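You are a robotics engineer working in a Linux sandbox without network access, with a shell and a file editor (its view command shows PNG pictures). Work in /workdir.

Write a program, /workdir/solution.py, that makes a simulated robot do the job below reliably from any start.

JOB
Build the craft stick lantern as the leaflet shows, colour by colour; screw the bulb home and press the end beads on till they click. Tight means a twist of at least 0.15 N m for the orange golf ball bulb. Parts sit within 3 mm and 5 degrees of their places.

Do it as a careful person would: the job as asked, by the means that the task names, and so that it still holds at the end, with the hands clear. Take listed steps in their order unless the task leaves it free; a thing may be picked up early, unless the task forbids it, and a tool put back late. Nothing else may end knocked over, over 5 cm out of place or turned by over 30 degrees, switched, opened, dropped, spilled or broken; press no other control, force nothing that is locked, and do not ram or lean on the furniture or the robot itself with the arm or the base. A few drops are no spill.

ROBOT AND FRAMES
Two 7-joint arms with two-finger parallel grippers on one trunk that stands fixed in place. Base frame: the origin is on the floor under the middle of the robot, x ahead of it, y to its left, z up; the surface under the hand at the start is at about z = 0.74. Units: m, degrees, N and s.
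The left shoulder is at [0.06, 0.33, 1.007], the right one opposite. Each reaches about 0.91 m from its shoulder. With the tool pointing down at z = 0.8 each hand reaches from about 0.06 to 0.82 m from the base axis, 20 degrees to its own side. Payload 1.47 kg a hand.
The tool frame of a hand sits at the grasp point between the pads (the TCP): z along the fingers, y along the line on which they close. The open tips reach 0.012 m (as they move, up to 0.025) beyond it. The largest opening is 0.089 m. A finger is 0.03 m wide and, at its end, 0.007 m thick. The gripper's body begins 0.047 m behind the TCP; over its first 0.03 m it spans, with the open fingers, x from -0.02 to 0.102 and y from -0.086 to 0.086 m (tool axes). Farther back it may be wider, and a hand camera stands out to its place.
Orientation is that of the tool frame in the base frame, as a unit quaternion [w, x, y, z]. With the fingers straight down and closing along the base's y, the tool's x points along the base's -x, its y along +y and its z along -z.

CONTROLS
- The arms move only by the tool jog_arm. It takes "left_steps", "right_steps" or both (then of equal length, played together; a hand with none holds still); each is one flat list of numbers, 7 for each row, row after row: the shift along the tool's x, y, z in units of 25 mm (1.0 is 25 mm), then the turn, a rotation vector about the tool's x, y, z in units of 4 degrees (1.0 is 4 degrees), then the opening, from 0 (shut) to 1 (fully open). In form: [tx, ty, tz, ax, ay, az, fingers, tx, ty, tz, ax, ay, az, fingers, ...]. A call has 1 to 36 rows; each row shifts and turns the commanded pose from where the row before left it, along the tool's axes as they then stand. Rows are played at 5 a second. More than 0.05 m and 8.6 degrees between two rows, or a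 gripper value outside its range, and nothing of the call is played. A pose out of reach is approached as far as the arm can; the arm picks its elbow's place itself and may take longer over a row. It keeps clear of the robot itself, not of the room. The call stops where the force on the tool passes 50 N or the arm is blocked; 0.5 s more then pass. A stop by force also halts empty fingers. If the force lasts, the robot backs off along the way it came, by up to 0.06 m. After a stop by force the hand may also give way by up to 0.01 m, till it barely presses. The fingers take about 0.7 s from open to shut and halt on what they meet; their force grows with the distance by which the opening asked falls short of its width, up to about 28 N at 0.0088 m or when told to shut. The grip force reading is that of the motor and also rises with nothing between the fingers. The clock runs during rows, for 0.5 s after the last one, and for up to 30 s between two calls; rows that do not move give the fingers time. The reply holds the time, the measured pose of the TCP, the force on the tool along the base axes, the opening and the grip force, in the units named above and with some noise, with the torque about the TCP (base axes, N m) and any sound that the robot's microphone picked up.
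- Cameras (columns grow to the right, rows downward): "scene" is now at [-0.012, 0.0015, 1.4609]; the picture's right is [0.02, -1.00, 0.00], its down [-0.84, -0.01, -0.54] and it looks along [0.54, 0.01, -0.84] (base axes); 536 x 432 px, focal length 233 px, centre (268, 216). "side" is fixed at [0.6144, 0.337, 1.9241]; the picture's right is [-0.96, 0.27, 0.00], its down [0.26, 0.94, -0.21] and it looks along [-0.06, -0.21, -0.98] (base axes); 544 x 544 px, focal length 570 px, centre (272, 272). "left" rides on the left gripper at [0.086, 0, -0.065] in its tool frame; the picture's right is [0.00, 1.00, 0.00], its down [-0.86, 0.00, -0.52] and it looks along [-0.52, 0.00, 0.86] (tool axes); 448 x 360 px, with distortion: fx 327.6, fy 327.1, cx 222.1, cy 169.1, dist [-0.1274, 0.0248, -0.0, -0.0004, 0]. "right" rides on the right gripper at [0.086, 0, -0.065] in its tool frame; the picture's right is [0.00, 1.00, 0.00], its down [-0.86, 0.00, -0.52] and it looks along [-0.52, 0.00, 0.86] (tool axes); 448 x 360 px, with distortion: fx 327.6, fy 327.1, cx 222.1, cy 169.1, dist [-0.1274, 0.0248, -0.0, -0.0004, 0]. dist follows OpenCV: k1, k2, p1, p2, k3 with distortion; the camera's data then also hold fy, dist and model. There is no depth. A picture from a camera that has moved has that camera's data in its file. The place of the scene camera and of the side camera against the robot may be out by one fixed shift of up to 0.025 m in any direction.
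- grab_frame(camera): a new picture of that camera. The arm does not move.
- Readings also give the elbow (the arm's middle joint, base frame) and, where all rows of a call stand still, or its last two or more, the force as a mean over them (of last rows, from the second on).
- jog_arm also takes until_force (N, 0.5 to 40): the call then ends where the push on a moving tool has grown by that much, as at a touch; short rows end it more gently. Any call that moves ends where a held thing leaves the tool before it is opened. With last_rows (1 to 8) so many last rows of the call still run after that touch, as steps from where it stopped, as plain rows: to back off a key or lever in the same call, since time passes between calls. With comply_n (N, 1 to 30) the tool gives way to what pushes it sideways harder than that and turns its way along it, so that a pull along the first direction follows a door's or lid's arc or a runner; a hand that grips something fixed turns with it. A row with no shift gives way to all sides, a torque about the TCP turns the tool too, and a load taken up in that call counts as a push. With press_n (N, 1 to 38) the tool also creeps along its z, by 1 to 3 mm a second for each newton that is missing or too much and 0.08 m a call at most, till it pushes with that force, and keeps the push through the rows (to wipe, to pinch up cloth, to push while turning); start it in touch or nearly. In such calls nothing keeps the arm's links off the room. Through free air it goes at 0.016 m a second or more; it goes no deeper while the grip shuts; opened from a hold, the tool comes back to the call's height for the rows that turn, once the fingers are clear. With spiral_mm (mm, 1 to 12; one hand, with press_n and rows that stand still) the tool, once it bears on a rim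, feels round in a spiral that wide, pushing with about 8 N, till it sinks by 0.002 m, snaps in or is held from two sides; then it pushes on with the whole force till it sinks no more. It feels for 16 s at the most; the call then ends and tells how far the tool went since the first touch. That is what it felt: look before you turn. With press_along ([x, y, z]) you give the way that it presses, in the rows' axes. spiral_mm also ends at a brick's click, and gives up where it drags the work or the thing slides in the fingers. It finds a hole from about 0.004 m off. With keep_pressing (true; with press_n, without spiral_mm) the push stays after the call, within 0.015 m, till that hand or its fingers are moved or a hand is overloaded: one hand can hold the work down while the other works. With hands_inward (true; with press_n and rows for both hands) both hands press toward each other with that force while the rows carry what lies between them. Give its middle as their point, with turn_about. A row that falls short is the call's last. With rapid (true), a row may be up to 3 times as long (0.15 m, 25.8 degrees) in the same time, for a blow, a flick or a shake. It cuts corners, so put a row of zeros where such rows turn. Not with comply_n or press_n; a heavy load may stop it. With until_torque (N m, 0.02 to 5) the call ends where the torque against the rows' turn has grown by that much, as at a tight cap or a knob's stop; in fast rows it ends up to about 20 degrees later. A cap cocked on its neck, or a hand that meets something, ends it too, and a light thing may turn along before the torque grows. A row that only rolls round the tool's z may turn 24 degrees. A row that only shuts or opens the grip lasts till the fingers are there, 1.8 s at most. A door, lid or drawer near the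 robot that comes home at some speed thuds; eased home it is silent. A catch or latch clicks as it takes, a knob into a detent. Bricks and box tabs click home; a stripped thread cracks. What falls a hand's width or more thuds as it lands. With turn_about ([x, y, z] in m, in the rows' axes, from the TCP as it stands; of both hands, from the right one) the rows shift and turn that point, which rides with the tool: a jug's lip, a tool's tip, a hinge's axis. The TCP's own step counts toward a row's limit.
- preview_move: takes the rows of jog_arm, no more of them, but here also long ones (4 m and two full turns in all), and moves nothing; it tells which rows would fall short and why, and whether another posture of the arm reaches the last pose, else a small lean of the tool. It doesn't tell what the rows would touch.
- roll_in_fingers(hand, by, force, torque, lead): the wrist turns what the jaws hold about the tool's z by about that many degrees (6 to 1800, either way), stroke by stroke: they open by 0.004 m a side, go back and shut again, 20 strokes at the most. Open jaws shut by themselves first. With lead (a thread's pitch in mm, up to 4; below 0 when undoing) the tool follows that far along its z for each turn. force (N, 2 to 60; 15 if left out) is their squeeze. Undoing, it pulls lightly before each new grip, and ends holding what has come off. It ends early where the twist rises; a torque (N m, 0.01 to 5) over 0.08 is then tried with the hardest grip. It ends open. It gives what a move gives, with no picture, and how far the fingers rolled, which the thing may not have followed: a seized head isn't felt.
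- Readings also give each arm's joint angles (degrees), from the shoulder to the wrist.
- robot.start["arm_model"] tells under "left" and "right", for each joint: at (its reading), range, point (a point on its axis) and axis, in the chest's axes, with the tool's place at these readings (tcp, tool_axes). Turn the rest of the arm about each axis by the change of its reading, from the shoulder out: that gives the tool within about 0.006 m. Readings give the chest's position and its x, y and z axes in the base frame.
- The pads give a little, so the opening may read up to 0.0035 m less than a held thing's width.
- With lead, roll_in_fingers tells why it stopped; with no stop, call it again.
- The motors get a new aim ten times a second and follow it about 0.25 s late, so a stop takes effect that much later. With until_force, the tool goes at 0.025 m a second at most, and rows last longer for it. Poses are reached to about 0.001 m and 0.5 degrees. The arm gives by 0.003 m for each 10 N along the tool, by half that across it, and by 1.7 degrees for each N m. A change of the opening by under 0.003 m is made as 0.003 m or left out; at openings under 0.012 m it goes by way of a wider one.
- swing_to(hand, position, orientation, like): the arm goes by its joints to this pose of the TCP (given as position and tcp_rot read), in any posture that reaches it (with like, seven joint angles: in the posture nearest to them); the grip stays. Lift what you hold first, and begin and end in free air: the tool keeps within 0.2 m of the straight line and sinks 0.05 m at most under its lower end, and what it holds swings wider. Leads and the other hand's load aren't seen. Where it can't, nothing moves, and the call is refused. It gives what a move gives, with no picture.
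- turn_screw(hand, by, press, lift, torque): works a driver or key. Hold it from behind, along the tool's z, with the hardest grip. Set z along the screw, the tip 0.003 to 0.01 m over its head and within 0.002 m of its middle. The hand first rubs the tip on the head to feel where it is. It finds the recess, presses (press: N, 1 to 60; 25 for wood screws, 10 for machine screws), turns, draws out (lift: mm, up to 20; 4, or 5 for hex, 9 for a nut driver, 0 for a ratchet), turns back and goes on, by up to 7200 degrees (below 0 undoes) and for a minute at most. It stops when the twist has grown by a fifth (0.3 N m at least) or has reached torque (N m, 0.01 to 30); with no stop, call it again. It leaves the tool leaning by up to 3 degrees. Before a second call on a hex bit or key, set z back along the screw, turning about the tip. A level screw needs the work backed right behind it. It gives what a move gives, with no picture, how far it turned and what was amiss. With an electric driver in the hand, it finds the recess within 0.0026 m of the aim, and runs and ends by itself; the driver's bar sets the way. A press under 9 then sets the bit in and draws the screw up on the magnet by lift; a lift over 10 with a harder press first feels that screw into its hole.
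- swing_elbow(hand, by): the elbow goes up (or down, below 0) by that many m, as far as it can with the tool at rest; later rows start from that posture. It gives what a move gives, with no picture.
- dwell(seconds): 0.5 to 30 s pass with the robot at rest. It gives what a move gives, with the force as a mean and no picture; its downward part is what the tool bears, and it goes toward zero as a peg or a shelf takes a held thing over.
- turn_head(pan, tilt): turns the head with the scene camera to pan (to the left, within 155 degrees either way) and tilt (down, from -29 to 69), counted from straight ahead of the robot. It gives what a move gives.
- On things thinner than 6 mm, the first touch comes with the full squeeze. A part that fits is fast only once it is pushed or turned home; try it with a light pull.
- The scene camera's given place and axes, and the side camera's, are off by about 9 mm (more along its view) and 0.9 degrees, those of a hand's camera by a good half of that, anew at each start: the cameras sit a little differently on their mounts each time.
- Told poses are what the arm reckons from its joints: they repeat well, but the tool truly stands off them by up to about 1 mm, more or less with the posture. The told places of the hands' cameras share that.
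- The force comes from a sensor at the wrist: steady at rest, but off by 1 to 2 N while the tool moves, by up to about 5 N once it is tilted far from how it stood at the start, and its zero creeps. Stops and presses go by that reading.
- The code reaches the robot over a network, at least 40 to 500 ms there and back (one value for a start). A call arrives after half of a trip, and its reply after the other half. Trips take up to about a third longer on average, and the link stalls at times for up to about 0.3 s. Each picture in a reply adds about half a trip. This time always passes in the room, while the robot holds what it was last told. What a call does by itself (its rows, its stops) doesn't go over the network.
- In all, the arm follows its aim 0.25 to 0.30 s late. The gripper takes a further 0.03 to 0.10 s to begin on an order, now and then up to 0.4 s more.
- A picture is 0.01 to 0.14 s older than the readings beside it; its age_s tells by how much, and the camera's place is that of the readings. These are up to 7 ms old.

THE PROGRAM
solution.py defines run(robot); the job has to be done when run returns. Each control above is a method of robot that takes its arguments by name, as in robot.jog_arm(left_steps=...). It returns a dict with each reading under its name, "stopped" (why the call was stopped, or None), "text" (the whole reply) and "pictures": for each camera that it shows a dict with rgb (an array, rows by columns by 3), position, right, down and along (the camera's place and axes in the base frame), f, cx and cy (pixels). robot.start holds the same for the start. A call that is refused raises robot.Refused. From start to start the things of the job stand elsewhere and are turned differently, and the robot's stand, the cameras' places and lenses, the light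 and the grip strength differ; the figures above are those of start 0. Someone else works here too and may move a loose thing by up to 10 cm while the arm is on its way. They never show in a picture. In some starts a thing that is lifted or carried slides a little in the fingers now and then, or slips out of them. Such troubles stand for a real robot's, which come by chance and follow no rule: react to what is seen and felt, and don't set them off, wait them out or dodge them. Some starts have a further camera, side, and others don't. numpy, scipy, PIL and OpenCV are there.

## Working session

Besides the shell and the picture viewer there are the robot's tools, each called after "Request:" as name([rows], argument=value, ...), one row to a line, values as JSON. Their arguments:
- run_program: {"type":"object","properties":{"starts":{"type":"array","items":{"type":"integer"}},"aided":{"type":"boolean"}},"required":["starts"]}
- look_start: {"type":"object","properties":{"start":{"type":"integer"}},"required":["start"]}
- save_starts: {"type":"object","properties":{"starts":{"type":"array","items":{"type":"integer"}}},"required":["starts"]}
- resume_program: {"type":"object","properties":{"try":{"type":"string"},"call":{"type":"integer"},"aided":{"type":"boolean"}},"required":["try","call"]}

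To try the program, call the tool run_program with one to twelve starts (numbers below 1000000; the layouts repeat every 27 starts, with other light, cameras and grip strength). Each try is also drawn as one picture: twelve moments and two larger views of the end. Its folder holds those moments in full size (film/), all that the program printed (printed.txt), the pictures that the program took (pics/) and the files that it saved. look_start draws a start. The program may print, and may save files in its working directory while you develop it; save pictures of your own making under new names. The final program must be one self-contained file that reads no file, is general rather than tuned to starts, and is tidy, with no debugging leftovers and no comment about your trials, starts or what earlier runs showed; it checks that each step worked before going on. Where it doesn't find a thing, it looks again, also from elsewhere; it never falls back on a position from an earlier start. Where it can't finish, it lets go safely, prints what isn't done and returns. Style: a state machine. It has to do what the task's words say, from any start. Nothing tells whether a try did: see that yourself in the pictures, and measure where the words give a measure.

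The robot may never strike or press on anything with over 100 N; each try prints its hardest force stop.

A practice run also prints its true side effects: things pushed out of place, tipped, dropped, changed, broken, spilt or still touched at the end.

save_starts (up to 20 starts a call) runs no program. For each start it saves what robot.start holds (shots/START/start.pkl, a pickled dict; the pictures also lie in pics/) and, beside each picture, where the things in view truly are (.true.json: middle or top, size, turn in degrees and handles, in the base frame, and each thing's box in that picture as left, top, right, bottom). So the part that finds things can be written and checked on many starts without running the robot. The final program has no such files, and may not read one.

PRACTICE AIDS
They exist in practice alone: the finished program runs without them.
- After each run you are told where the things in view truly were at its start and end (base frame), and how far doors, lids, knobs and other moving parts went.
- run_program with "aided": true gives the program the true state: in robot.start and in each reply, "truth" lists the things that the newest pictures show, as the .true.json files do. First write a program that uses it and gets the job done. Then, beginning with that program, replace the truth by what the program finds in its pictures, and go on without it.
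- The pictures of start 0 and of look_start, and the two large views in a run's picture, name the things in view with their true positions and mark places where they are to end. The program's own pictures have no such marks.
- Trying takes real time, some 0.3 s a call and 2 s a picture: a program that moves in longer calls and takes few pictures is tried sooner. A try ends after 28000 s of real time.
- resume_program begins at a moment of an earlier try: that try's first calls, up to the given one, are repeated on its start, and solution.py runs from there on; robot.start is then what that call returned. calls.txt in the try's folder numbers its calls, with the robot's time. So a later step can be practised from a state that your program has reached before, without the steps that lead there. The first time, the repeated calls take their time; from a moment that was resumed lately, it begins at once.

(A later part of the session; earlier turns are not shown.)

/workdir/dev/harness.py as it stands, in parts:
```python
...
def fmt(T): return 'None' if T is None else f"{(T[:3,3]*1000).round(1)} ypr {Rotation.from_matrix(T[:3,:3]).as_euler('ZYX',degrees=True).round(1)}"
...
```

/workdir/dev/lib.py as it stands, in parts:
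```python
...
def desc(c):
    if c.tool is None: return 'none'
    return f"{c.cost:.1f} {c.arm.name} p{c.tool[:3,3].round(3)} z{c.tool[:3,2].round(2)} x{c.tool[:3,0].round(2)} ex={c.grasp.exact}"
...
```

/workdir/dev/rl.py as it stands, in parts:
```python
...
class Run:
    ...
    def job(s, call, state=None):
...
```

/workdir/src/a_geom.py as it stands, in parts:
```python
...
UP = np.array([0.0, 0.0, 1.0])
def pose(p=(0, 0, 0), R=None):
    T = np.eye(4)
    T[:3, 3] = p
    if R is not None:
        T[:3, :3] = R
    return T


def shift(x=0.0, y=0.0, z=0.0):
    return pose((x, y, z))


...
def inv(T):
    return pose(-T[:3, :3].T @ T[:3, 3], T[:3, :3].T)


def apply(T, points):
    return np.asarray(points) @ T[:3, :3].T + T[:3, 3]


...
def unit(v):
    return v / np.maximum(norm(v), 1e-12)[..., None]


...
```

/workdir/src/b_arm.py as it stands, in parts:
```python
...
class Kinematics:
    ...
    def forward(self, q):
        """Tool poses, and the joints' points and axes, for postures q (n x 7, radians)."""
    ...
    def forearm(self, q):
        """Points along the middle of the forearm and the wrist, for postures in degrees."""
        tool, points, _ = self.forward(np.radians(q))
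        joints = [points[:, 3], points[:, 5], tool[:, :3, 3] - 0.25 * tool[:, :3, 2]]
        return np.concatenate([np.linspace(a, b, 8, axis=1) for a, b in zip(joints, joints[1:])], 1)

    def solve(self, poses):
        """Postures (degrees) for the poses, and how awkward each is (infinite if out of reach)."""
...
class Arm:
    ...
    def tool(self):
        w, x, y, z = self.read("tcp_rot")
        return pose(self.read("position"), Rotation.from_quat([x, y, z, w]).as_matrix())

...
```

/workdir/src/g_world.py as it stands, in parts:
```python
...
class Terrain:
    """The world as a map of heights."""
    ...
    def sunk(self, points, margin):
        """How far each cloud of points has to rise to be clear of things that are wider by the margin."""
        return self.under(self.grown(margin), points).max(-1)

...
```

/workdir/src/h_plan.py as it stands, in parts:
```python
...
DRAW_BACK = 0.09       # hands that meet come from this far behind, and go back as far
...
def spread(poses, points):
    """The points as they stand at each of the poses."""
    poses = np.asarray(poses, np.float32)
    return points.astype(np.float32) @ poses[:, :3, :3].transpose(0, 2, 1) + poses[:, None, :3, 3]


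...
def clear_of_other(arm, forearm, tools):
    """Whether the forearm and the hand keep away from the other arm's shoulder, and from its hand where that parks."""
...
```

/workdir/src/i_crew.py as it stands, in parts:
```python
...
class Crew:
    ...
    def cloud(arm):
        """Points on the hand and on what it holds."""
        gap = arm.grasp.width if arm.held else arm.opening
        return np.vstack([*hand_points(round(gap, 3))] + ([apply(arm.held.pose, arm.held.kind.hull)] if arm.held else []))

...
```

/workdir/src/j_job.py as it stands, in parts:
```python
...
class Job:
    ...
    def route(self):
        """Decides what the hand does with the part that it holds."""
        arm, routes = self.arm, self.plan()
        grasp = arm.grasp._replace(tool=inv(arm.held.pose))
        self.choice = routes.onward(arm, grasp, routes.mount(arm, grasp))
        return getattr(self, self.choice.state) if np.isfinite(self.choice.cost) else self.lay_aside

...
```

```bash
cd /workdir; cat src/d_vision.py src/e_find.py; cp -r src bak/src_022
```

```text
# ---------------------------------------------------------------- pictures

MOUNT = pose((0.086, 0, -0.065), np.array([[0, 1, 0], [-0.8563, 0, -0.5165], [-0.5165, 0, 0.8563]]).T)


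class Shot:
    """A picture of a hand camera, with its geometry."""

    def __init__(self, picture, tcp, gap, mount_error):
        axes = np.column_stack([picture["right"], picture["down"], picture["along"]])
        self.tool = pose(tcp, Rotation.from_matrix(axes @ MOUNT[:3, :3].T).as_matrix())
        self.remount(mount_error)
        self.focal = np.array([picture["f"], picture.get("fy", picture["f"])])
        self.centre = np.array([picture["cx"], picture["cy"]])
        self.dist = np.array(picture.get("dist", np.zeros(5)), float)
        self.rgb = picture["rgb"].astype(np.float32)
        self.size = self.rgb.shape[:2]
        self.smooth = cv2.GaussianBlur(self.rgb, (0, 0), 0.6)
        self.hidden = self.cover([Piece(corners(box)) for box in finger_boxes(gap)], self.tool, grow=9)
        self.colours = colour_maps(self.smooth, ~self.hidden)

    def remount(self, mount_error):
        self.camera = self.tool @ MOUNT @ mount_error

    def without(self, pieces, grow=5):
        """The same picture with whatever these pieces cover left out."""
        shot = copy(self)
        shot.hidden = self.hidden | self.cover(pieces, np.eye(4), grow)
        return shot

    def shows(self, points, margin=4):
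        """Which of the points are in the picture and not hidden."""
        pixels = self.project(points)
        columns, rows = np.clip(np.round(pixels).astype(int), 0, np.array(self.size[::-1]) - 1).T
        return self.inside(pixels, margin) & ~self.hidden[rows, columns].T & (self.rays(points)[1] > 0.03)

    @property
    def eye(self):
        return self.camera[:3, 3]

    def rays(self, points, camera=None):
        """Points as undistorted picture coordinates, and their depths."""
        local = apply(inv(self.camera if camera is None else camera), points)
        return local[..., :2] / np.maximum(local[..., 2:], 0.01), local[..., 2]

    def distort(self, xy):
        k1, k2, p1, p2, k3 = self.dist
        x, y = xy[..., 0], xy[..., 1]
        r2 = np.minimum(x * x + y * y, 1.5)
        scale = 1 + r2 * (k1 + r2 * (k2 + r2 * k3))
        tangential = np.stack([2 * p1 * x * y + p2 * (r2 + 2 * x * x), p1 * (r2 + 2 * y * y) + 2 * p2 * x * y], -1)
        return (xy * scale[..., None] + tangential) * self.focal + self.centre

    def project(self, points, camera=None):
        return self.distort(self.rays(points, camera)[0])

    def direction(self, pixels):
        pixels = np.asarray(pixels, float)
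        xy = (pixels - self.centre) / self.focal
        for _ in range(12):
            xy = xy + (pixels - self.distort(xy)) / self.focal
        return unit(np.concatenate([xy, np.ones_like(xy[..., :1])], -1) @ self.camera[:3, :3].T)

    def on_level(self, pixels, z):
        d = self.direction(pixels)
        return self.eye + d * ((z - self.eye[2]) / np.minimum(d[..., 2], -0.05))[..., None]

    def inside(self, pixels, margin=0):
        return np.all((pixels >= margin) & (pixels <= np.array(self.size[::-1]) - 1 - margin), -1)

    def cover(self, pieces, T, grow=1):
        """The pixels that a model at T covers."""
        mask = (self.draw(pieces, T)[0] >= 0).astype(np.uint8)
        return cv2.dilate(mask, cv2.getStructuringElement(cv2.MORPH_ELLIPSE, (grow, grow))) > 0

    def draw(self, pieces, T):
        """Paints the pieces far to near: the picture of their ranks, and each one's outline in its model."""
        eye = apply(inv(T), self.eye)
        shown = [piece for piece in pieces if piece.views[0] <= abs(unit(eye - piece.middle)[2]) <= piece.views[1]]
        order = sorted(shown, key=lambda piece: -abs(eye[2] - piece.middle[2]) - 0.002 * norm(eye - piece.middle))
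        ranks, outlines = np.full(self.size, -1, np.int16), []
        for rank, piece in enumerate(order):
            xy, depth = self.rays(apply(T, piece.points))
            if depth.min() < 0.012 or np.abs(xy).min(0).max() > 3:
                outlines.append((piece, None, None))
                continue
            hull = cv2.convexHull((xy * 1000).astype(np.float32), returnPoints=False)[:, 0]
            hull = np.append(hull, hull[0])
            run = np.append(0, np.cumsum(norm(np.diff(xy[hull], axis=0)) + 1e-9)) * self.focal[0]
            count = int(np.clip(run[-1] / 3, 12, 400))
            at = (np.arange(count) + 0.5) * run[-1] / count
            points = np.column_stack([np.interp(at, run, piece.points[hull, k]) for k in range(3)])
            pixels = self.project(apply(T, points))
            cv2.fillPoly(ranks, [np.round(np.clip(pixels, -2000, 2000) * 16).astype(np.int32)], rank, shift=4)
            outlines.append((piece, points, pixels))
        return ranks, outlines

    def edges(self, pieces, T):
        """The visible outline of a model at T: model points, outward normals in the picture, and pieces."""
        ranks, outlines = self.draw(pieces, T)
        names = np.array([piece.colour for piece, _, _ in outlines] + [""])
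        found = []
        for rank, (piece, points, pixels) in enumerate(outlines):
            if points is None or piece.weight == 0:
                continue
            tangent = unit(np.roll(pixels, -1, 0) - np.roll(pixels, 1, 0))
            normal = np.column_stack([tangent[:, 1], -tangent[:, 0]])
            keep = self.inside(pixels, 5)
            points, pixels, normal = points[keep], pixels[keep], normal[keep]
            within, beyond = (ranks[tuple(np.round(pixels + d * normal).astype(int).T[::-1])] for d in (-1.5, 2.0))
            keep = (within <= rank) & (beyond < rank) & (names[beyond] != piece.colour)
            keep &= ~self.hidden[tuple(np.round(pixels).astype(int).T[::-1])]
            found.append((points[keep], normal[keep], np.full(keep.sum(), piece)))
        if not found:
            return np.zeros((0, 3)), np.zeros((0, 2)), np.zeros(0, object)
        return tuple(np.concatenate(column) for column in zip(*found))


def sample(image, pixels):
    pixels = pixels.astype(np.float32)
    return cv2.remap(image, pixels[..., 0], pixels[..., 1], cv2.INTER_LINEAR, borderMode=cv2.BORDER_REPLICATE)


def ramp(value, low, high):
    return np.clip((value - low) / (high - low), 0, 1)


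def colour_maps(rgb, visible):
    """How much each pixel looks like each of the kit's colours, from 0 to 1."""
    top = rgb.max(2)
    grey = visible & (top - rgb.min(2) < 0.2 * top) & (top > 50) & (top < 240)
    cast = np.median(rgb[grey], 0) if grey.mean() > 0.05 else np.ones(3)
    balanced = rgb * np.clip(cast.mean() / cast * (0.97, 1.0, 1.02), 0.88, 1.12).astype(np.float32)
    hue, strength, value = cv2.split(cv2.cvtColor(balanced / 255, cv2.COLOR_RGB2HSV))

    def near(centre, width, edge):
        return ramp(np.abs(wrap(hue - centre)), width + edge, width)

    lit = ramp(value, 0.06, 0.14)
    return {
        "red": near(0, 8, 5) * ramp(strength, 0.35, 0.5) * lit,
        "green": near(125, 30, 20) * ramp(strength, 0.25, 0.4) * lit,
        "yellow": near(51, 7, 4) * ramp(strength, 0.52, 0.66) * ramp(value, 0.15, 0.3),
        "blue": near(220, 15, 12) * ramp(strength, 0.35, 0.55) * ramp(value, 0.04, 0.1),
        "orange": near(29, 7, 5) * ramp(strength, 0.55, 0.7) * lit,
        "bright orange": near(28, 7, 5) * ramp(strength, 0.6, 0.74) * ramp(value, 0.38, 0.52),
        "brown": near(20, 8, 6) * ramp(strength, 0.25, 0.38) * ramp(value, 0.8, 0.65) * lit,
        "cream": near(38, 14, 12) * ramp(strength, 0.04, 0.09) * ramp(strength, 0.36, 0.28) * ramp(value, 0.3, 0.45),
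        "grey": ramp(strength, 0.24, 0.16) * lit,
        "board": near(39, 6, 3) * ramp(strength, 0.16, 0.24) * ramp(strength, 0.68, 0.6) * lit,
        "coloured": ramp(strength, 0.25, 0.35) * lit,
    }


# how many pixels within its outline a colour may first show; glossy rims mirror their surroundings
VIVID = {"red": (1, 2), "green": (1, 2), "yellow": (1, 2), "blue": (2, 4), "orange": (2, 5, 9)}


def edge_strength(shot, pixels, normals, pieces, offsets):
    """How much the picture looks like each outline point at the offsets along its normal."""
    line = pixels[:, None] + normals[:, None] * offsets[:, None]
    out, along = normals[:, None], normals[:, None, ::-1] * (1, -1)
    step = sum(sample(shot.smooth, line + 0.8 * out + k * along) - sample(shot.smooth, line - 0.8 * out + k * along)
               for k in (-0.8, 0.8))
    contrast = norm(step) / 2
    belief = contrast / (contrast + 25) * ramp(contrast, 3, 8)
    names = np.array([piece.colour for piece in pieces])
    for name in set(names) & set(VIVID):
        rows = names == name
        beyond, *within = (sample(shot.colours[name], line[rows] - d * out[rows]) for d in (-3, *VIVID[name]))
        belief[rows] *= (0.1 + 0.9 * np.max(within, 0)) * (1 - 0.7 * beyond)
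    rows = names == "hole"
    belief[rows] *= np.where(step[rows].sum(2) > 0, 1, 0.2)
    return contrast, belief


class Fit:
    """A model's pose fitted to its outline in one or more pictures."""

    def __init__(self, shots, pieces, T, slack, reaches=(7, 5, 3, 2.5, 2)):
        """slack: how far T may be off, along (m) and about (degrees) its own axes."""
        self.shots, self.pose, self.support, self.score, self.seen = shots, T, 0.0, 0.0, 0
        prior = 1 / np.concatenate([slack[:3], np.radians(slack[3:])])
        change = np.zeros(6)
        for reach in reaches:
            matches = [self.match(shot, pieces, reach) for shot in shots]
            self.seen = sum(len(match[1]) for match in matches)
            if self.seen < 10:
                return

            def residuals(v):
                return np.concatenate([np.sum((shot.project(apply(T @ twist(v), points)) - target) * normals, 1)
                                       for shot, points, normals, target, _, _ in matches])

            belief = np.concatenate([match[4] for match in matches])
            self.pieces = np.concatenate([match[5] for match in matches])
            trust = belief * [piece.weight for piece in self.pieces]
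            r = residuals(change)
            J = np.column_stack([residuals(change + d) - r for d in np.eye(6) * 1e-5]) / 1e-5
            step = np.zeros(6)
            for scale in (reach, reach / 2, reach / 3.5):
                w = trust / (1 + ((r + J @ step) / scale) ** 2) ** 2
                H = J.T @ (J * w[:, None]) + np.diag(prior ** 2)
                step = -np.linalg.solve(H, J.T @ (w * r) + prior ** 2 * change)
            change = change + step
            self.pose, self.misses = T @ twist(change), r + J @ step
        self.good = (np.abs(self.misses) < 1.2) & (belief > 0.12)
        self.support = float(self.good.mean())
        self.score = float(np.sum(belief / (1 + (self.misses / 0.7) ** 2)) / (self.seen + 10))

    def match(self, shot, pieces, reach):
        points, normals, owners = shot.edges(pieces, self.pose)
        if not len(points):
            return shot, points, normals, normals, np.zeros(0), owners
        pixels = shot.project(apply(self.pose, points))
        offsets = np.arange(-reach - 0.5, reach + 0.6, 0.5)
        contrast, belief = edge_strength(shot, pixels, normals, owners, offsets)
        before, at, after = contrast[:, :-2], contrast[:, 1:-1], contrast[:, 2:]
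        belief = belief[:, 1:-1] * (at >= before) * (at > after)
        best = (np.arange(len(points)), np.argmax(belief * np.exp(-0.5 * (offsets[1:-1] / reach) ** 2), 1))
        fine = 0.25 * (after - before)[best] / np.maximum(2 * at - before - after, 1e-3)[best]
        target = pixels + normals * (offsets[1:-1][best[1]] + np.clip(fine, -0.3, 0.3))[:, None]
        return shot, points, normals, target, belief[best], owners

    def share(self, colour, unseen=0.0):
        """How much of the visible outline of that colour was found."""
        rows = [piece.colour == colour for piece in self.pieces] if self.seen >= 10 else []
        return float(self.good[rows].mean()) if sum(rows) > 5 else unseen


# ---------------------------------------------------------------- finding things in a picture

TABLE = 0.74           # rough height of the table; the pictures refine it
BOARD = 0.008          # thickness of the boards that most parts lie on
CELL = 0.002
CHANCE = np.random.default_rng(0)


class Plan:
    """A colour of a picture redrawn as a plan of the level z."""

    def __init__(self, shot, image, z):
        h, w = shot.size
        rim = shot.on_level([(0, 0), (w / 2, 0), (w, 0), (0, h), (w / 2, h), (w, h)], z)[:, :2]
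        self.low = np.maximum(rim.min(0), shot.eye[:2] - 0.45)
        high = np.maximum(np.minimum(rim.max(0), shot.eye[:2] + 0.45), self.low + 0.05)
        x, y = np.meshgrid(np.arange(self.low[0], high[0], CELL), np.arange(self.low[1], high[1], CELL))
        self.points = np.stack([x, y, np.full_like(x, z)], -1)
        pixels = shot.project(self.points)
        self.seen = (shot.inside(pixels) & (sample(shot.hidden.astype(np.float32), pixels) < 0.5)).astype(np.float32)
        self.value = sample(image.astype(np.float32), pixels) * self.seen

    def matches(self, distance, radius, yaws, least, count, seen=0.6, apart_by=0.012):
        """Where a shape stands out from its surroundings: (point, yaw); distance(x, y) is below 0 within it."""
        n = int(radius / CELL) + 5
        x, y = np.meshgrid(*[np.arange(-n, n + 1) * CELL] * 2)
        best, best_yaw = np.zeros_like(self.value), np.zeros_like(self.value)
        for yaw in yaws if self.value.sum() > 10 else ():
            c, s = np.cos(np.radians(yaw)), np.sin(np.radians(yaw))
            d = distance(c * x + s * y, c * y - s * x)
            body, band = ((k / k.sum()).astype(np.float32) for k in (d < -0.001, (d > 0.002) & (d < 0.009)))
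            cover, both = (cv2.filter2D(image, -1, kernel, borderType=cv2.BORDER_CONSTANT)
                           for image, kernel in ((self.seen, body), (self.value, body - band)))
            score = np.where(cover > seen, both / np.sqrt(np.maximum(cover, seen)), 0)
            best_yaw[score > best] = yaw
            best = np.maximum(best, score)
        peaks = np.argwhere((best > least) & (best == ndimage.maximum_filter(best, 2 * int(apart_by / CELL) + 1)))
        peaks = sorted(map(tuple, peaks), key=lambda cell: -best[cell])[:count]
        return [(self.points[cell], float(best_yaw[cell])) for cell in peaks]


def stick_distance(x, y):
    return np.hypot(np.maximum(np.abs(x) - 0.065, 0), y) - 0.009


def round_blobs(shot, colour, radius, z):
    """The middles of patches of a colour that are about as wide as a ball of that radius at height z."""
    mask = ndimage.binary_fill_holes(shot.colours[colour] > 0.5)
    depth = cv2.GaussianBlur(cv2.distanceTransform(np.pad(mask, 1).astype(np.uint8), cv2.DIST_L2, 5), (0, 0), 1)
    labels, count = ndimage.label(mask)
    for row, column in ndimage.maximum_position(depth[1:-1, 1:-1], labels, range(1, count + 1)):
        distance = shot.rays(shot.on_level((column, row), z))[1]
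        size = (depth[row + 1, column + 1] + 0.8) * distance / shot.focal[0]
        area = np.sum(labels == labels[row, column]) * (distance / shot.focal[0]) ** 2
        if 0.65 * radius < size < 1.4 * radius and area < 8 * radius ** 2 and not shot.hidden[row, column]:
            yield shot.on_level((column, row), z)


def plate_spots(shot, table):
    """Rough poses of the bare base, by its brown plate."""
    def distance(x, y):
        return np.maximum(np.abs(x), np.abs(y)) - 0.08

    plan = Plan(shot, shot.colours["brown"], table + PLATE_TOP)
    return [pose(point - UP * PLATE_TOP) @ turn("z", yaw)
            for point, yaw in plan.matches(distance, 0.115, range(0, 90, 4), 0.3, 2, seen=0.65)]


def calibrate(sightings):
    """How the camera sits on its mount, from the holes of slats seen from several sides: (shot, pose) pairs."""
    ends = np.array([(-PITCH, 0, LAYER), (PITCH, 0, LAYER)])
    slats, seen = [], []
    for shot, T in sightings:
        holes = apply(T, ends)
        pixels = shot.project(holes)
        if T[2, 2] < 0.9 or not shot.shows(holes, 8).all():
            continue
        same = [k for k, slat in enumerate(slats) if norm((slat - holes).mean(0)[:2]) < 0.02]
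        if not same:
            slats.append(holes)
        k = same[0] if same else len(slats) - 1
        seen.append((shot, k, pixels if np.dot(slats[k][1] - slats[k][0], T[:3, 0]) > 0 else pixels[::-1]))
    if len(seen) - len(slats) < 4:
        return None

    def residuals(x, levels=None):
        points = np.array(slats) + x[6:].reshape(-1, 2, 3)
        error = MOUNT @ twist(x[:6])
        misses = [(shot.project(points[k], shot.tool @ error) - pixels).ravel() for shot, k, pixels in seen]
        lengths = (norm(points[:, 0] - points[:, 1]) - 2 * PITCH) / 0.0005
        heights = [] if levels is None else (points[..., 2] - levels).ravel() / 0.001
        return np.concatenate(misses + [lengths, heights, x[:3] / 0.04, x[3:6] / 0.06, x[6:] / 0.2])

    x = least_squares(residuals, np.zeros(6 + 6 * len(slats)), x_scale=1e-3, loss="soft_l1").x
    tops = np.array(slats)[..., 2] + x[6:].reshape(-1, 2, 3)[..., 2]
    levels = TABLE + LAYER + BOARD * (tops > np.median(tops) - BOARD / 2)
    for loss in ("soft_l1", "cauchy"):
        x = least_squares(residuals, x, x_scale=1e-3, loss=loss, f_scale=0.3, args=(levels,)).x
    return twist(x[:6]) if np.median(np.abs(residuals(x)[:4 * len(seen)])) < 0.5 else None


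def triangulate(shots, pixels):
    """Where the rays of two pictures come closest, and by how much they miss."""
    a, b = (shot.direction(p) for shot, p in zip(shots, pixels))
    across = np.cross(a, b)
    between = shots[1].eye - shots[0].eye
    depth = np.sum(np.cross(between, b) * across, 1) / np.maximum(np.sum(across ** 2, 1), 1e-9)
    return shots[0].eye + a * depth[:, None], np.abs(unit(across) @ between)


def find_leaflet(shots, table):
    """The standing leaflet from two pictures side by side: the pose of its foot's middle, its width and its top."""
    greys = [cv2.cvtColor(shot.rgb.astype(np.uint8), cv2.COLOR_RGB2GRAY) for shot in shots]
    sift = cv2.SIFT_create(contrastThreshold=0.02)
    (first, a), (second, b) = (sift.detectAndCompute(grey, (~shot.hidden).astype(np.uint8))
                               for grey, shot in zip(greys, shots))
    if min(len(first), len(second)) < 30:
        return None
    pairs = [best for best, other in cv2.BFMatcher().knnMatch(a, b, 2) if best.distance < 0.8 * other.distance]
    if len(pairs) < 30:
        return None
    points, miss = triangulate(shots, ([first[m.queryIdx].pt for m in pairs], [second[m.trainIdx].pt for m in pairs]))
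    points = points[(miss < 0.003) & (points[:, 2] > table + 0.015) & (norm(points - shots[0].eye) < 0.9)]
    if len(points) < 30:
        return None
    trios = points[CHANCE.integers(len(points), size=(300, 3))]
    normals = unit(np.cross(trios[:, 1] - trios[:, 0], trios[:, 2] - trios[:, 0]))
    near = np.abs(np.sum((points - trios[:, :1]) * normals[:, None], 2)) < 0.004
    points = points[near[np.argmax(near.sum(1) * (np.abs(normals[:, 2]) < 0.8) * (norm(normals) > 0.5))]]
    if len(points) < 30:
        return None
    middle = points.mean(0)
    normal = np.linalg.svd(points - middle, full_matrices=False)[2][2]
    normal *= np.sign(np.dot(normal, shots[0].eye - middle))
    sheet = frame_from(middle, normal, np.cross(UP, normal))
    sheet = sheet @ shift(y=(table - middle[2]) / sheet[2, 1])
    (left, _, _), (right, top, _) = np.percentile(apply(inv(sheet), points), (0.5, 99.5), axis=0)
    return sheet @ shift(x=(left + right) / 2), right - left + 0.03, top + 0.015
```

```bash
cd /workdir; cat dev/harness.py dev/rl.py dev/t32.py dev/world_view.py dev/build.sh dev/tr.sh; cat dev/lib.py 2>/dev/null | head -80
```

```text
import pickle, time, zlib, os, functools, traceback
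np.set_printoptions(precision=4, suppress=True, linewidth=170)
def fmt(T): return 'None' if T is None else f"{(T[:3,3]*1000).round(1)} ypr {Rotation.from_matrix(T[:3,:3]).as_euler('ZYX',degrees=True).round(1)}"
def report(f):
    if f.seen < 10: return 'unseen'
    names=np.array([p.colour for p in f.pieces])
    return f'sc {f.score:.2f} '+' '.join(f"{c}:{(names==c).sum()}/{f.good[names==c].mean():.2f}" for c in sorted(set(names)))
class Spy:
    def __init__(s, robot):
        s._r = robot; s.start = robot.start; s.Refused = robot.Refused; s.n = 0; s.t = 0; s.log = open('trace.txt', 'w'); s.truth = robot.start.get('truth'); s.pics = {}
    def say(s, *a): print(*a, file=s.log, flush=True)
    def __getattr__(s, name):
        f = getattr(s._r, name)
        def g(**kw):
            s.n += 1
            try: r = f(**kw)
            except s._r.Refused as e:
                s.say(s.n, name, 'REFUSED', e); raise
            h = kw.get('hand') or ('left' if 'left_steps' in kw else 'right' if 'right_steps' in kw else None)
            opts = ' '.join(f"{k[:5]}={len(v) // 7 if k.endswith('steps') else v}" for k, v in kw.items() if k not in ('like', 'position', 'orientation', 'hand', 'press_along'))
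            line = f'{s.n} {name[:5]} {opts}'
            if h and 'time_s' in r:
                s.t = r['time_s']; w,x,y,z = r[h+'_tcp_rot']; M = Rotation.from_quat([x,y,z,w]).as_matrix()
                line += f" t={s.t} {h[0]} p{r[h+'_position']} z{M[:,2].round(2)} F{r[h+'_contact_force']} T{r[h+'_wrist_torque']} g {r[h+'_finger_gap']} J{np.round(r[h+'_joint angles']).astype(int)}"
            if r.get('stopped'): line += ' STOP ' + str(r['stopped'])
            extra = [l for l in r['text'].split('\n') if not l.startswith(('time_s', 'left_', 'right_', 'chest', 'head', 'taken', 'left joints', 'right joints', 'stopped'))]
            if extra: line += ' | ' + ' | '.join(extra)
            s.say(line)
            if 'truth' in r: s.truth = r['truth']
            return r
        return g
def snapshot(job):
    w = job.world; P = lambda p: None if p is None else (p.kind.name, p.pose)
    return dict(world=dict(table=w.table, leaflet=w.leaflet, base=w.base, surveyed=w.surveyed), built=[P(p) for p in w.built], parts=[P(p) for p in w.parts],
        votes=zlib.compress(w.votes.astype(np.float16).tobytes(), 1), steps=[(k.name, list(pl)) for k, pl in job.steps],
        arms=[dict({k: getattr(a, k) for k in ('aim', 'opening', 'mount_error', 'parked', 'clicked')}, reply={k: v for k, v in a.reply.items() if k not in ('pictures', 'truth')}, held=P(a.held), grasp=a.grasp and tuple(a.grasp)) for a in job.crew.arms],
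        arm=job.arm and job.arm.name, part=P(job.part), index=w.parts.index(job.part) if job.part in w.parts else None, job=dict(place=job.place, tries=job.tries, failed=list(job.failed)))
def restore(job, d):
    K = {k.name: k for k in KINDS}; P = lambda p: None if p is None else Part(K[p[0]], p[1]); w = job.world
    vars(w).update(d['world']); w.built = [P(p) for p in d['built']]; w.parts = [P(p) for p in d['parts']]
    w.votes = np.frombuffer(zlib.decompress(d['votes']), np.float16).reshape(w.votes.shape).astype(np.float32)
    job.steps = [(K[k], pl) for k, pl in d['steps']]; vars(job).update(d['job'])
    for a, e in zip(job.crew.arms, d['arms']):
        vars(a).update(e); a.held = P(e['held']); a.grasp = e['grasp'] and Grasp(*(e['grasp'] + (0.004,))[:5])
        if a.name == d['arm']: job.arm = a
    job.part = P(d['part']) if d['index'] is None else w.parts[d['index']]
STATES = 'survey choose search inspect pick clear_away route set_down lay_aside hand_over mount find_lantern check push_down screw press_bead done recover stop'.split()
def torture(spy):
    what, n = TORTURE; left = [n]; rng = np.random.default_rng(int(abs(spy.start['right_position'][0] * 1e4 + spy.start['pictures']['scene']['position'][0] * 1e6)) + n)
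    survey, choose, mount = Job.survey, Job.choose, Job.mount; last = [None]
    def survey2(job):
        nxt = survey(job); w = what if isinstance(what, str) else what[rng.integers(len(what))]
        odd = [p for p in job.world.parts if isinstance(p.kind, Slat) and p.pose[2, 2] < 0.9]
        if w == 'slat': job.steps = [(odd[0].kind if odd else list(SLATS.values())[rng.integers(3)], job.steps[1][1][:1])]
        else: job.steps = [s for s in job.steps if s[0].name == w]
        print('torture', job.kind.name)
        return nxt
    def choose2(job):
        parts = [p for p in job.world.parts if job.steps and p.kind is job.kind]
        if not parts: return choose(job)
        job.part = min(parts, key=lambda p: p.pose[2, 2] if last[0] is None else norm(p.middle - last[0]))
        return job.inspect
    def mount2(job):
        if not left[0]: return mount(job) if isinstance(job.kind, Slat) else job.stop
        left[0] -= 1; arm = job.arm; t = Terrain(job.world); b = job.world.base[:3, 3]
        for _ in range(500):
            p = np.array([rng.uniform(0.42, 0.74), b[1] + rng.uniform(-0.33, 0.38), rng.uniform(0.82, 0.87)])
            T = hand_down(p, rng.uniform(0, 360), rng.uniform(0, 35), rng.uniform(-50, 50))
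            if (norm((p - b)[:2]) > 0.19 or NEAR) and t.sunk(apply(T, job.crew.cloud(arm)), 0.025) < -0.02 and strain(t, arm, [0], T[None])[0] < 2: break
        job.crew.travel(arm, T); job.part = arm.held.moved(arm.tool); last[0] = job.part.middle
        job.crew.let_go(arm, 0.07); job.tries = 0; job.failed = []; job.routes = None
        print(f'[{spy.n}] drop', last[0].round(2))
        return job.recover
    for name, f in (('survey', survey2), ('choose', choose2), ('mount', mount2)): f.__name__ = name; setattr(Job, name, f)
def run(robot):
    spy = Spy(robot); snaps = []; shots = {}
    if RESUME:
        old = pickle.load(open(RESUME[0], 'rb')); spy.start = dict(old['start']); spy.n = RESUME[1]
    def wrap_state(name):
        f = getattr(Job, name)
        @functools.wraps(f)
        def g(job):
            snaps.append((spy.n, name, snapshot(job)))
            spy.say('==', name, job.steps[0][0].name if job.steps else '', 'call', spy.n, 't', spy.t, 'tries', job.tries)
            t0 = time.process_time()
            try: nxt = f(job)
            except Trouble as e: spy.say('!!', name, e); raise
            if name == 'survey': spy.say('  base', fmt(job.world.base), [fmt(a.mount_error) for a in job.crew.arms], [(p.kind.name[:3], round(float(p.pose[2, 2]), 1)) for p in job.world.parts if p.pose[2, 2] < 0.9], len(job.world.parts))
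            if name == 'inspect': spy.say('  part', fmt(job.part.pose), 'axis', job.part.pose[:3, 2].round(2))
            if name == 'route': spy.say('  choice', round(job.choice.cost, 1), fmt(job.choice.tool))
            if name in ("set_down", "clear_away", "hand_over", "search", 'lay_aside', 'find_lantern', 'push_down') and VERBOSE: print(f'[{spy.n}] {name}', job.kind.name)
            if name == 'done' and STOP_AFTER and len(job.world.built) >= STOP_AFTER: return None
            return nxt
        setattr(Job, name, g)
    if TORTURE: torture(spy)
    for name in STATES: wrap_state(name)
    def after(cls, name, tell):
        f = getattr(cls, name)
        def g(*a, **k):
            r = f(*a, **k); tell(r, *a); return r
        setattr(cls, name, g)
    after(Crew, 'look', lambda r, c, arm: shots.__setitem__(spy.n, (arm.name, arm.tool[:3, 3], arm.gap, spy.truth)))
    after(Crew, 'look_in_hand', lambda r, c, arm: spy.say('  held', fmt(arm.held.pose), 'world', fmt(r.tool @ arm.held.pose), 'rel', fmt(inv(c.world.base) @ r.tool @ arm.held.pose)))
    after(World, 'fit_base', lambda r, w, *a: len(a) == 2 and spy.say('  base', r and fmt(r.pose), r and report(r)))
    after(World, 'fit_mounted', lambda r, w, sh, k, place: spy.say('  seat', r is not None and fmt(inv(place) @ r)))
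    after(Routes, 'pick', lambda c, r, part, *a: spy.say('  pickplan', part.middle.round(3), round(c.cost, 1), c.arm and c.arm.name, c.grasp and c.grasp.exact, c.tool is not None and c.tool[:3, 2].round(2)))
    after(Job, 'try_twist', lambda r, *a: spy.say('  twist', r))
    job = Job(spy)
    if RESUME:
        n, name, d = [s for s in old['snaps'] if s[0] == RESUME[1] and s[1] == RESUME[2]][0]
        restore(job, d); job.survey = getattr(job, name)
    try: job.run()
    except Exception:
        spy.say(traceback.format_exc()); print(traceback.format_exc()[-700:])
    finally:
        pickle.dump(dict(snaps=snaps, shots=shots, start={k: v for k, v in spy.start.items() if k != 'pictures'}), open('snaps.pkl', 'wb'))
        print('calls', spy.n, 'time', spy.t, 'built', len(job.world.built))
# helpers to reload a run
from lib import *
class Run:
    def __init__(s, name):
        s.name = name; d = pickle.load(open(f'/workdir/runs/{name}/snaps.pkl','rb')); s.snaps=d['snaps']; s.shots=d['shots']; s.start=d['start']
        s.K={k.name:k for k in KINDS}
        fs=sorted((f.split('/')[-1][:-4] for f in glob.glob(f'/workdir/runs/{name}/pics/*.png')),key=lambda f:int(f.split('_')[0])); fs=[f for f in fs if not f.startswith('000')]
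        if len(fs)!=len(s.shots): print('pics',len(fs),'shots',len(s.shots))
        s.files=dict(zip(sorted(s.shots)[::-1],fs[::-1]))
    def snap(s, call, state=None):
        c=[x for x in s.snaps if x[0]<=call and (state is None or x[1]==state)]
        return c[-1][2]
    def last(s): return s.snaps[-1][2]
    def shot(s, n, M=None):
        arm,tcp,gap,_=s.shots[n]
        if M is None: M=s.last()['arms'][0 if arm=='left' else 1]['mount_error']
        f=s.files[n]
        return Shot(loadpic(s.name,f),tcp,gap,M)
    def part(s,p): return None if p is None else Part(s.K[p[0]],p[1])
    def job(s, call, state=None):
        import zlib
        d=s.snap(call,state); r=R(); r.start=s.start; r.Refused=Exception; job=Job(r); P=s.part; w=job.world
        vars(w).update(d['world']); w.built = [P(p) for p in d['built']]; w.parts = [P(p) for p in d['parts']]
        w.votes = np.frombuffer(zlib.decompress(d['votes']), np.float16).reshape(w.votes.shape).astype(np.float32)
        job.steps = [(s.K[k], pl) for k, pl in d['steps']]; vars(job).update(d['job'])
        for a, e in zip(job.crew.arms, d['arms']):
            vars(a).update(e); a.held = P(e['held']); a.grasp = e['grasp'] and Grasp(*(e['grasp'] + (0.004,))[:5])
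            if a.name == d['arm']: job.arm = a
        job.part = P(d['part']) if d['index'] is None else w.parts[d['index']]
        return job
def save(ims,cols=2,path='/workdir/dev/v.png'):
    h=max(i.shape[0] for i in ims);w=max(i.shape[1] for i in ims); rows=(len(ims)+cols-1)//cols
    out=np.zeros((rows*h,cols*w,3),np.uint8)
    for k,i in enumerate(ims): out[k//cols*h:k//cols*h+i.shape[0],k%cols*w:k%cols*w+i.shape[1]]=i
    cv2.imwrite(path,out[...,::-1])
def fitview(sh,pieces,f,scale=3,crop=True):
    im=cv2.resize(sh.rgb.astype(np.uint8),None,fx=scale,fy=scale,interpolation=cv2.INTER_CUBIC)
    m=cv2.resize(sh.hidden.astype(np.uint8),None,fx=scale,fy=scale,interpolation=0); im[(m-cv2.erode(m,np.ones((3,3))))>0]=(255,0,255)
    _,P,n,t,b,o=f.match(sh,pieces,2)
    if not len(P): return im
    uv=sh.project(apply(f.pose,P)); miss=np.sum((uv-t)*n,1)
    for u,mi,be in zip(uv,miss,b):
        c=(0,255,255) if abs(mi)<1.2 and be>0.12 else (255,0,0) if be>0.12 else (255,255,0)
        cv2.circle(im,tuple(np.round(((u+0.5)*scale-0.5)*16).astype(int)),16,c,-1,cv2.LINE_AA,4)
    if crop:
        lo=np.maximum((uv.min(0)-20)*scale,0).astype(int); hi=((uv.max(0)+20)*scale).astype(int); im=im[lo[1]:hi[1],lo[0]:hi[0]]
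    return im
from rl import *
print({k.name:len(k.grasps) for k in KINDS})
def d(c): return desc(c)+(f' {c.state} spare {c.grasp.spare:.4f} open {c.opening:.3f}' if c.tool is not None else '')
def test(name,call,state,which=None):
    r=Run(name); j=r.job(call,state); t0=time.time()
    kinds=[j.kind] if which is None else [r.K[which]]
    for kind in kinds:
        places=[pl for k,pl in j.steps if k is kind][0]
        routes=Routes(j.world,j.crew.arms,kind,places)
        if state=='route':
            a=j.arm; g=a.grasp._replace(tool=inv(a.held.pose)); c=routes.onward(a,g,routes.mount(a,g)); print(name,call,'route',d(c),f'{time.time()-t0:.1f}s'); continue
        for p in ([j.part] if which is None else [p for p in j.world.parts if p.kind is kind]):
            c=routes.pick(p); print(name,call,kind.name,p.middle.round(3),p.pose[:3,2].round(1),'\n    pick',d(c),f'{time.time()-t0:.1f}s')
            if c.tool is not None: print('    then',d(routes.onward(c.arm,c.grasp,routes.mount(c.arm,c.grasp))))
if __name__=='__main__':
    test('020_start0',63,'pick'); test('020_start0',75,'route'); test('020_start5',65,'pick'); test('020_start2',59,'pick'); test('020_start2',676,'route')
    test('020_start6',360,'pick')
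    test('020_start19',9999,'pick'); test('020_start14',9999,'inspect','handle frame'); test('020_start5',9999,'pick')
from rl import *
def views(name,calls,cols=4,scale=1):
    r=Run(name); ims=[]
    for c in calls:
        n=[x for x in sorted(r.shots) if x<=c][-1]
        nxt=[s for s in r.snaps if s[0]>=n]; d=(nxt[0] if nxt else r.snaps[-1])[2]
        parts=[r.part(p) for p in d['parts']]
        sh=r.shot(n); im=overlay(sh,[([q for q in p.kind.model],p.pose) for p in parts],scale); cv2.putText(im,str(n),(4,18),0,0.6,(255,255,255),2); ims.append(im)
    save(ims,cols)
if __name__=='__main__': views(sys.argv[1],list(map(int,sys.argv[2:])))
#!/bin/bash
# usage: build.sh [python assignments]
cd /workdir
{ cat src/*.py; echo; echo "RESUME=None; STOP_AFTER=0; TORTURE=None; NEAR=False; VERBOSE=1"; echo "$1"; cat dev/harness.py; } > solution.py
python -c "import ast;ast.parse(open('solution.py').read())" && python -m pyflakes solution.py 2>/dev/null | grep -v redefinition | head
#!/bin/bash
# tr.sh run fromcall tocall
awk -v a=$2 -v b=$3 '/^[0-9]+ /{n=$1} n>=a && n<=b' /workdir/runs/$1/trace.txt | grep -v 'grab_' | sed -E 's/ J\[[^]]*\]//; s/jog_a //' | cut -c1-${4:-210}
import glob,pickle,sys,json
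sys.path.insert(0,'/workdir/dev')
for f in sorted(glob.glob('/workdir/src/*.py')): exec(compile(open(f).read(),f,'exec'))
np.set_printoptions(precision=4,suppress=True,linewidth=170)
from grid import grid
from truth import truth
def loadlog(run): return {e['name']:e for e in pickle.load(open(f'/workdir/runs/{run}/log.pkl','rb'))}
def loadpic(run,name):
    from PIL import Image
    p=json.load(open(f'/workdir/runs/{run}/pics/{name}.json')); p['rgb']=np.array(Image.open(f'/workdir/runs/{run}/pics/{name}.png').convert('RGB')); return p
def overlay(sh,items,scale=3,box=None):
    im=cv2.resize(sh.rgb.astype(np.uint8),None,fx=scale,fy=scale,interpolation=cv2.INTER_CUBIC)
    m=cv2.resize(sh.hidden.astype(np.uint8),None,fx=scale,fy=scale,interpolation=0)
    im[(m-cv2.erode(m,np.ones((3,3))))>0]=(255,0,255)
    allp=[]
    for pieces,T in items:
        P,n,o=sh.edges(pieces,T)
        if not len(P): continue
        uv=sh.project(apply(T,P)); allp.append(uv)
        for u in uv: cv2.circle(im,tuple(np.round(((u+0.5)*scale-0.5)*16).astype(int)),12,(0,255,255),-1,cv2.LINE_AA,4)
    if box and allp:
        a=np.vstack(allp);c=((a.min(0)+a.max(0))/2*scale).astype(int); im=np.pad(im,((box,box),(box,box),(0,0))); im=im[c[1]:c[1]+2*box,c[0]:c[0]+2*box]
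    return im
def report(f):
    if f.seen<10: return 'unseen'
    names=np.array([p.colour for p in f.pieces])
    return ' '.join(f"{c}:{(names==c).sum()}/{f.good[names==c].mean():.2f}/{-np.median(f.misses[(names==c)&f.good]) if (f.good&(names==c)).any() else 0:+.2f}" for c in sorted(set(names)))
def fmt(T): return f"{(T[:3,3]*1000).round(1)} ypr {Rotation.from_matrix(T[:3,:3]).as_euler('ZYX',degrees=True).round(2)}"
mounts=pickle.load(open('/workdir/dev/mounts.pkl','rb'))
def mk(e,M): return Shot(e['pic'],e['tool'][:3,3],e['gap'],M)
def world_from(s,verbose=True):
    import time
    L=loadlog(f'015_start{s}'); S={k:mk(e,mounts[s,e['hand']]) for k,e in L.items()}
    w=World(); w.leaflet=find_leaflet([S['leaf0'],S['leaf1']],0.74)
    w.base=w.find_base(S['rightbase']).pose
    t0=time.time()
    for k in S:
        if k[-1] in '0123' and k[:-1] in ('left','right') or k in('rightbase','rightframe'): w.observe(S[k])
    if verbose: print(s,'observe',round(time.time()-t0,1),[(p.kind.name[:3],round(float(p.pose[2,2]),1)) for p in w.parts if p.pose[2,2]<0.95],len(w.parts))
    return w
def show(t,spots=()):
    h=np.clip((t.height-0.73)/0.06,0,1)*255
    im=np.dstack([h]*3).astype(np.uint8); im[t.other]=(255,0,0); im[~t.seen&(t.height<=t.floor),2]=120
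    for p in spots: cv2.circle(im,tuple(((p[:2]-ORIGIN)/CELL).astype(int)[::-1]),4,(0,255,0),-1)
    return im[::-1,::-1][80:470,40:-20].copy()
class R: pass
def arms_of(s):
    r=R(); r.start=pickle.load(open(f'/workdir/shots/{s}/start.pkl','rb')); return [Arm(r,h) for h in ('left','right')]
def desc(c):
    if c.tool is None: return 'none'
    return f"{c.cost:.1f} {c.arm.name} p{c.tool[:3,3].round(3)} z{c.tool[:3,2].round(2)} x{c.tool[:3,0].round(2)} ex={c.grasp.exact}"
import time
```

```bash
cd /workdir/dev; cat > t40.py <<'E'
from rl import *
r=Run('022_start7'); j=r.job(196,'route'); j.route(); c=j.choice; print(desc(c), c.state)
giver=j.arm; taker=c.arm
print('taker at',fmt(taker.aim),taker.joints, taker.parked)
in_part=inv(c.goal)@c.tool
goal=c.tool@shift(z=-DRAW_BACK); print('goal',fmt(goal),taker.kin.solve([goal]))
terrain=Terrain(j.world); cloud=j.crew.cloud(taker); arm=taker
def ladder(T):
    back = unit((arm.kin.shoulder - T[:3, 3]) * (1, 1, 0))
    rungs = [(rise + pull / 2, pose(UP * rise + back * pull) @ T)
             for rise in (0, 0.03, 0.06, 0.1, 0.14, 0.19, 0.25) for pull in (0, 0.6 * rise, 0.6 * rise + 0.06)]
    q, awkward = arm.kin.solve([rung for _, rung in rungs])
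    depth = max(0, terrain.sunk(apply(T, cloud), 0.004)) + 0.001
    for (price, rung), posture, extra in zip(rungs, q, awkward):
        line = [pose(p, T[:3, :3]) for p in np.linspace(T[:3, 3], rung[:3, 3], 8)]
        if np.isfinite(extra) and terrain.sunk(spread(line, cloud), 0.004).max() < depth:
            yield price + extra / 100, rung, posture
L=list(ladder(goal)); print(len(L))
for p,T,q in L[:6]:
    postures=np.linspace(arm.joints,q,30); tools=arm.kin.forward(np.radians(postures))[0]; fa=arm.kin.forearm(postures)
    print(round(p,3),q.round(),terrain.sunk(spread(tools,cloud),0.025).max(),terrain.sunk(fa,0.055).max(),clear_of_other(arm,fa,tools).astype(int))
E
python t40.py; ./tr.sh 022_start7 196 230 | head -50
```

```text
8.7 left p[0.519 0.05  1.07 ] z[-0.16 -0.99 -0.02] x[-0.85  0.15 -0.5 ] ex=True hand_over
taker at [ 430.  350. 1300.] ypr [  0. -55. 180.] [ -79.6  -34.2   27.    96.1 -123.6  -75.6  133.9] True
goal [ 532.8  138.8 1072.1] ypr [170.24  30.27 -91.39] (array([[-12.0347,  17.4309,   5.0263, 109.9556,  77.8089, 101.2729, 111.2421]]), array([0.7642]))
17
0.008 [-12.  17.   5. 110.  78. 101. 111.] 0.9746696949005127 0.8572651193411884 [1 1 1 1 1 1 1 1 1 1 1 1 1 1 1 1 1 1 1 1 1 1 1 1 1 1 1 1 1 1]
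0.008 [-12.  17.   5. 110.  78. 101. 111.] 0.9746696949005127 0.8572651193411884 [1 1 1 1 1 1 1 1 1 1 1 1 1 1 1 1 1 1 1 1 1 1 1 1 1 1 1 1 1 1]
0.037 [-14.   9.   2. 121.  75. 105. 108.] 0.9951227903366089 0.8848757500498752 [1 1 1 1 1 1 1 1 1 1 1 1 1 1 1 1 1 1 1 1 1 1 1 1 1 1 1 1 1 1]
0.038 [-12.  15.   5. 109.  79. 102. 115.] 0.9530593156814575 0.8308315485249098 [1 1 1 1 1 1 1 1 1 1 1 1 1 1 1 1 1 1 1 1 1 1 1 1 1 1 1 1 1 1]
0.047 [-12.  12.   4. 112.  78. 103. 114.] 0.9561926126480103 0.8324917546684598 [1 1 1 1 1 1 1 1 1 1 1 1 1 1 1 1 1 1 1 1 1 1 1 1 1 1 1 1 1 1]
0.076 [-14.   3.   1. 123.  75. 107. 111.] 0.9722249507904053 0.8580502218888573 [1 1 1 1 1 1 1 1 1 1 1 1 1 1 1 1 1 1 1 1 1 1 1 1 1 1 1 1 1 1]
  held [58.7 -0.2 17.1] ypr [-0.   0.9  0.8] world [ 518.9   17.1 1038.4] ypr [ -1.    0.  -94.3] rel [ 18.1 151.  298.8] ypr [ -7.6   0.1 -94.1]
== route yellow slat call 196 t 319.4 tries 10.5
  choice 9.1 [ 459.4   52.9 1103.7] ypr [  91.    84.1 -179.8]
== hand_over yellow slat call 196 t 319.4 tries 10.5
197 swing  t=323.2 r p[0.4599, -0.0, 1.0398] z[ 0.    1.   -0.09] F[0.1, -0.4, -0.7] T[0.07, 0.05, 0.04] g 0.0147
198 right=1 t=324.0 r p[0.4599, 0.0001, 1.0399] z[-0.    1.   -0.09] F[0.1, -0.4, -0.8] T[0.08, 0.05, 0.04] g 0.0147
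  held [62.1 -0.2 16.2] ypr [-0.1  1.3  0.9] world [ 460.    21.6 1100.4] ypr [  86.3  -86.3 -175.5] rel [-39.9 162.1 360.9] ypr [  78.9  -86.4 -174.8]
!! hand_over there is no clear way for the left arm
== recover yellow slat call 199 t 324.0 tries 11.5
200 left_=4 t=327.0 l p[0.3892, 0.3489, 1.3278] z[ 0.82  0.   -0.57] F[0.3, 0.6, 0.1] T[-0.06, 0.03, -0.08] g 0.0346
201 left_=3 t=328.2 l p[0.4308, 0.3494, 1.2987] z[ 0.82  0.   -0.57] F[0.2, 0.7, 0.3] T[-0.07, 0.05, -0.08] g 0.0346
202 right=1 t=329.1 r p[0.46, 0.0001, 1.0399] z[ 0.    1.   -0.08] F[0.2, -0.1, -0.4] T[0.02, 0.05, 0.05] g 0.0147
  held [62.7 -0.2 16.1] ypr [-0.1  0.8  0.8] world [ 460.1   21.6 1101. ] ypr [  87.   -85.9 -176.3] rel [-39.8 162.1 361.5] ypr [  79.7  -86.  -175.7]
== route yellow slat call 203 t 329.1 tries 11.5
  choice 9.3 [ 405.7   46.2 1035.2] ypr [170.9   1.  -84.3]
== hand_over yellow slat call 203 t 329.1 tries 11.5
204 swing  t=332.8 r p[0.4601, -0.0, 1.0401] z[ 0.    1.   -0.09] F[-0.2, -0.2, -0.3] T[0.01, 0.05, 0.0] g 0.0147
205 swing  t=335.4 r p[0.4595, -0.0002, 1.0396] z[-0.    1.   -0.09] F[-0.4, -0.2, -0.8] T[0.07, 0.04, -0.02] g 0.0147
206 swing  t=337.9 r p[0.4598, 0.0002, 1.0401] z[ 0.    1.   -0.09] F[0.3, -0.1, -0.6] T[0.06, 0.05, 0.07] g 0.0147
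207 right=1 t=338.8 r p[0.4598, 0.0003, 1.0402] z[ 0.    1.   -0.09] F[0.4, -0.1, -0.7] T[0.07, 0.05, 0.08] g 0.0147
  held [62.5 -0.4 16.8] ypr [-0.2  0.2  1.1] world [ 397.3   16.9 1038.3] ypr [-179.8    0.2   96.1] rel [-102.8  164.9  298.8] ypr [173.6   0.2  95.9]
!! hand_over there is no clear way for the left arm
== recover yellow slat call 208 t 338.8 tries 12.5
209 left_=4 t=341.7 l p[0.3894, 0.3497, 1.328] z[ 0.82  0.   -0.57] F[0.4, 0.5, 0.0] T[-0.06, 0.01, -0.07] g 0.0346
210 left_=3 t=342.9 l p[0.4307, 0.3499, 1.2987] z[ 0.82  0.   -0.57] F[-0.2, 0.4, 0.3] T[-0.05, 0.0, -0.06] g 0.0346
211 right=1 t=343.8 r p[0.4598, 0.0003, 1.0401] z[ 0.    1.   -0.09] F[0.3, -0.3, -1.0] T[0.12, 0.04, 0.07] g 0.0147
  held [60.9 -0.4 16.9] ypr [-0.2 -0.5  1.1] world [ 398.9   17.1 1038.2] ypr [179.6   0.3  96.1] rel [-101.2  164.9  298.7] ypr [172.9   0.3  95.9]
== route yellow slat call 212 t 343.8 tries 12.5
  choice 9.3 [436.7  26.  981.2] ypr [-176.5   62.6  -73.7]
== hand_over yellow slat call 212 t 343.8 tries 12.5
213 swing  t=346.7 r p[0.46, -0.0002, 1.0402] z[ 0.    0.91 -0.42] F[0.3, -0.5, -0.4] T[0.05, 0.05, 0.06] g 0.0147
214 right=1 t=347.5 r p[0.4601, -0.0001, 1.0402] z[ 0.    0.91 -0.42] F[0.2, -0.4, -0.5] T[0.06, 0.05, 0.04] g 0.0147
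  held [60.9 -0.2 16.2] ypr [-0.2  0.   1.1] world [429.8  -7.5 985.4] ypr [-143.9   52.   134. ] rel [-73.3 137.  245.8] ypr [-150.7   52.1  133.7]
!! hand_over there is no clear way for the left arm
== recover yellow slat call 215 t 347.5 tries 13.5
216 left_=4 t=351.0 l p[0.3899, 0.349, 1.3277] z[ 0.82  0.   -0.57] F[-0.1, 0.6, 0.3] T[-0.06, 0.02, -0.08] g 0.0346
217 left_=3 t=352.2 l p[0.4313, 0.3502, 1.2991] z[ 0.82  0.   -0.57] F[-0.1, 0.7, 0.2] T[-0.07, 0.0, -0.08] g 0.0346
218 right=1 t=353.1 r p[0.4601, -0.0001, 1.0401] z[ 0.    0.91 -0.42] F[0.0, -0.1, -0.5] T[0.04, 0.03, 0.01] g 0.0147
  held [60.8 -0.2 16.2] ypr [-0.2  0.1  1. ] world [429.9  -7.5 985.4] ypr [-143.7   51.9  134. ] rel [-73.3 137.  245.8] ypr [-150.6   52.   133.8]
== route yellow slat call 219 t 353.1 tries 13.5
  choice 9.3 [ 496.    70.3 1077.7] ypr [-176.2   61.8  -75.4]
== hand_over yellow slat call 219 t 353.1 tries 13.5
220 swing  t=356.8 r p[0.4605, 0.0002, 1.0405] z[ 0.    0.91 -0.42] F[0.2, -0.4, -0.9] T[0.11, 0.06, 0.03] g 0.0147
221 swing  t=359.4 r p[0.4606, -0.0002, 1.0398] z[-0.    0.91 -0.42] F[0.1, -0.3, -0.5] T[0.05, 0.05, 0.03] g 0.0147
222 right=1 t=360.2 r p[0.4604, 0.0, 1.0398] z[-0.    0.91 -0.42] F[0.1, -0.1, -0.5] T[0.04, 0.05, 0.03] g 0.0147
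  held [60.8 -0.3 16.2] ypr [-0.2  0.2  1.1] world [ 490.7   37.1 1080.6] ypr [  36.1  -51.8 -131.8] rel [ -7.7 174.  341.1] ypr [  29.3  -51.8 -131.5]
!! hand_over there is no clear way for the left arm
== stop yellow slat call 223 t 360.2 tries 14.5
== lay_aside yellow slat call 223 t 360.2 tries 14.5
224 swing  t=365.6 r p[0.3949, -0.5242, 0.8719] z[ 0.  0. -1.] F[0.2, -0.3, -0.6] T[0.05, 0.02, 0.01] g 0.0147
```

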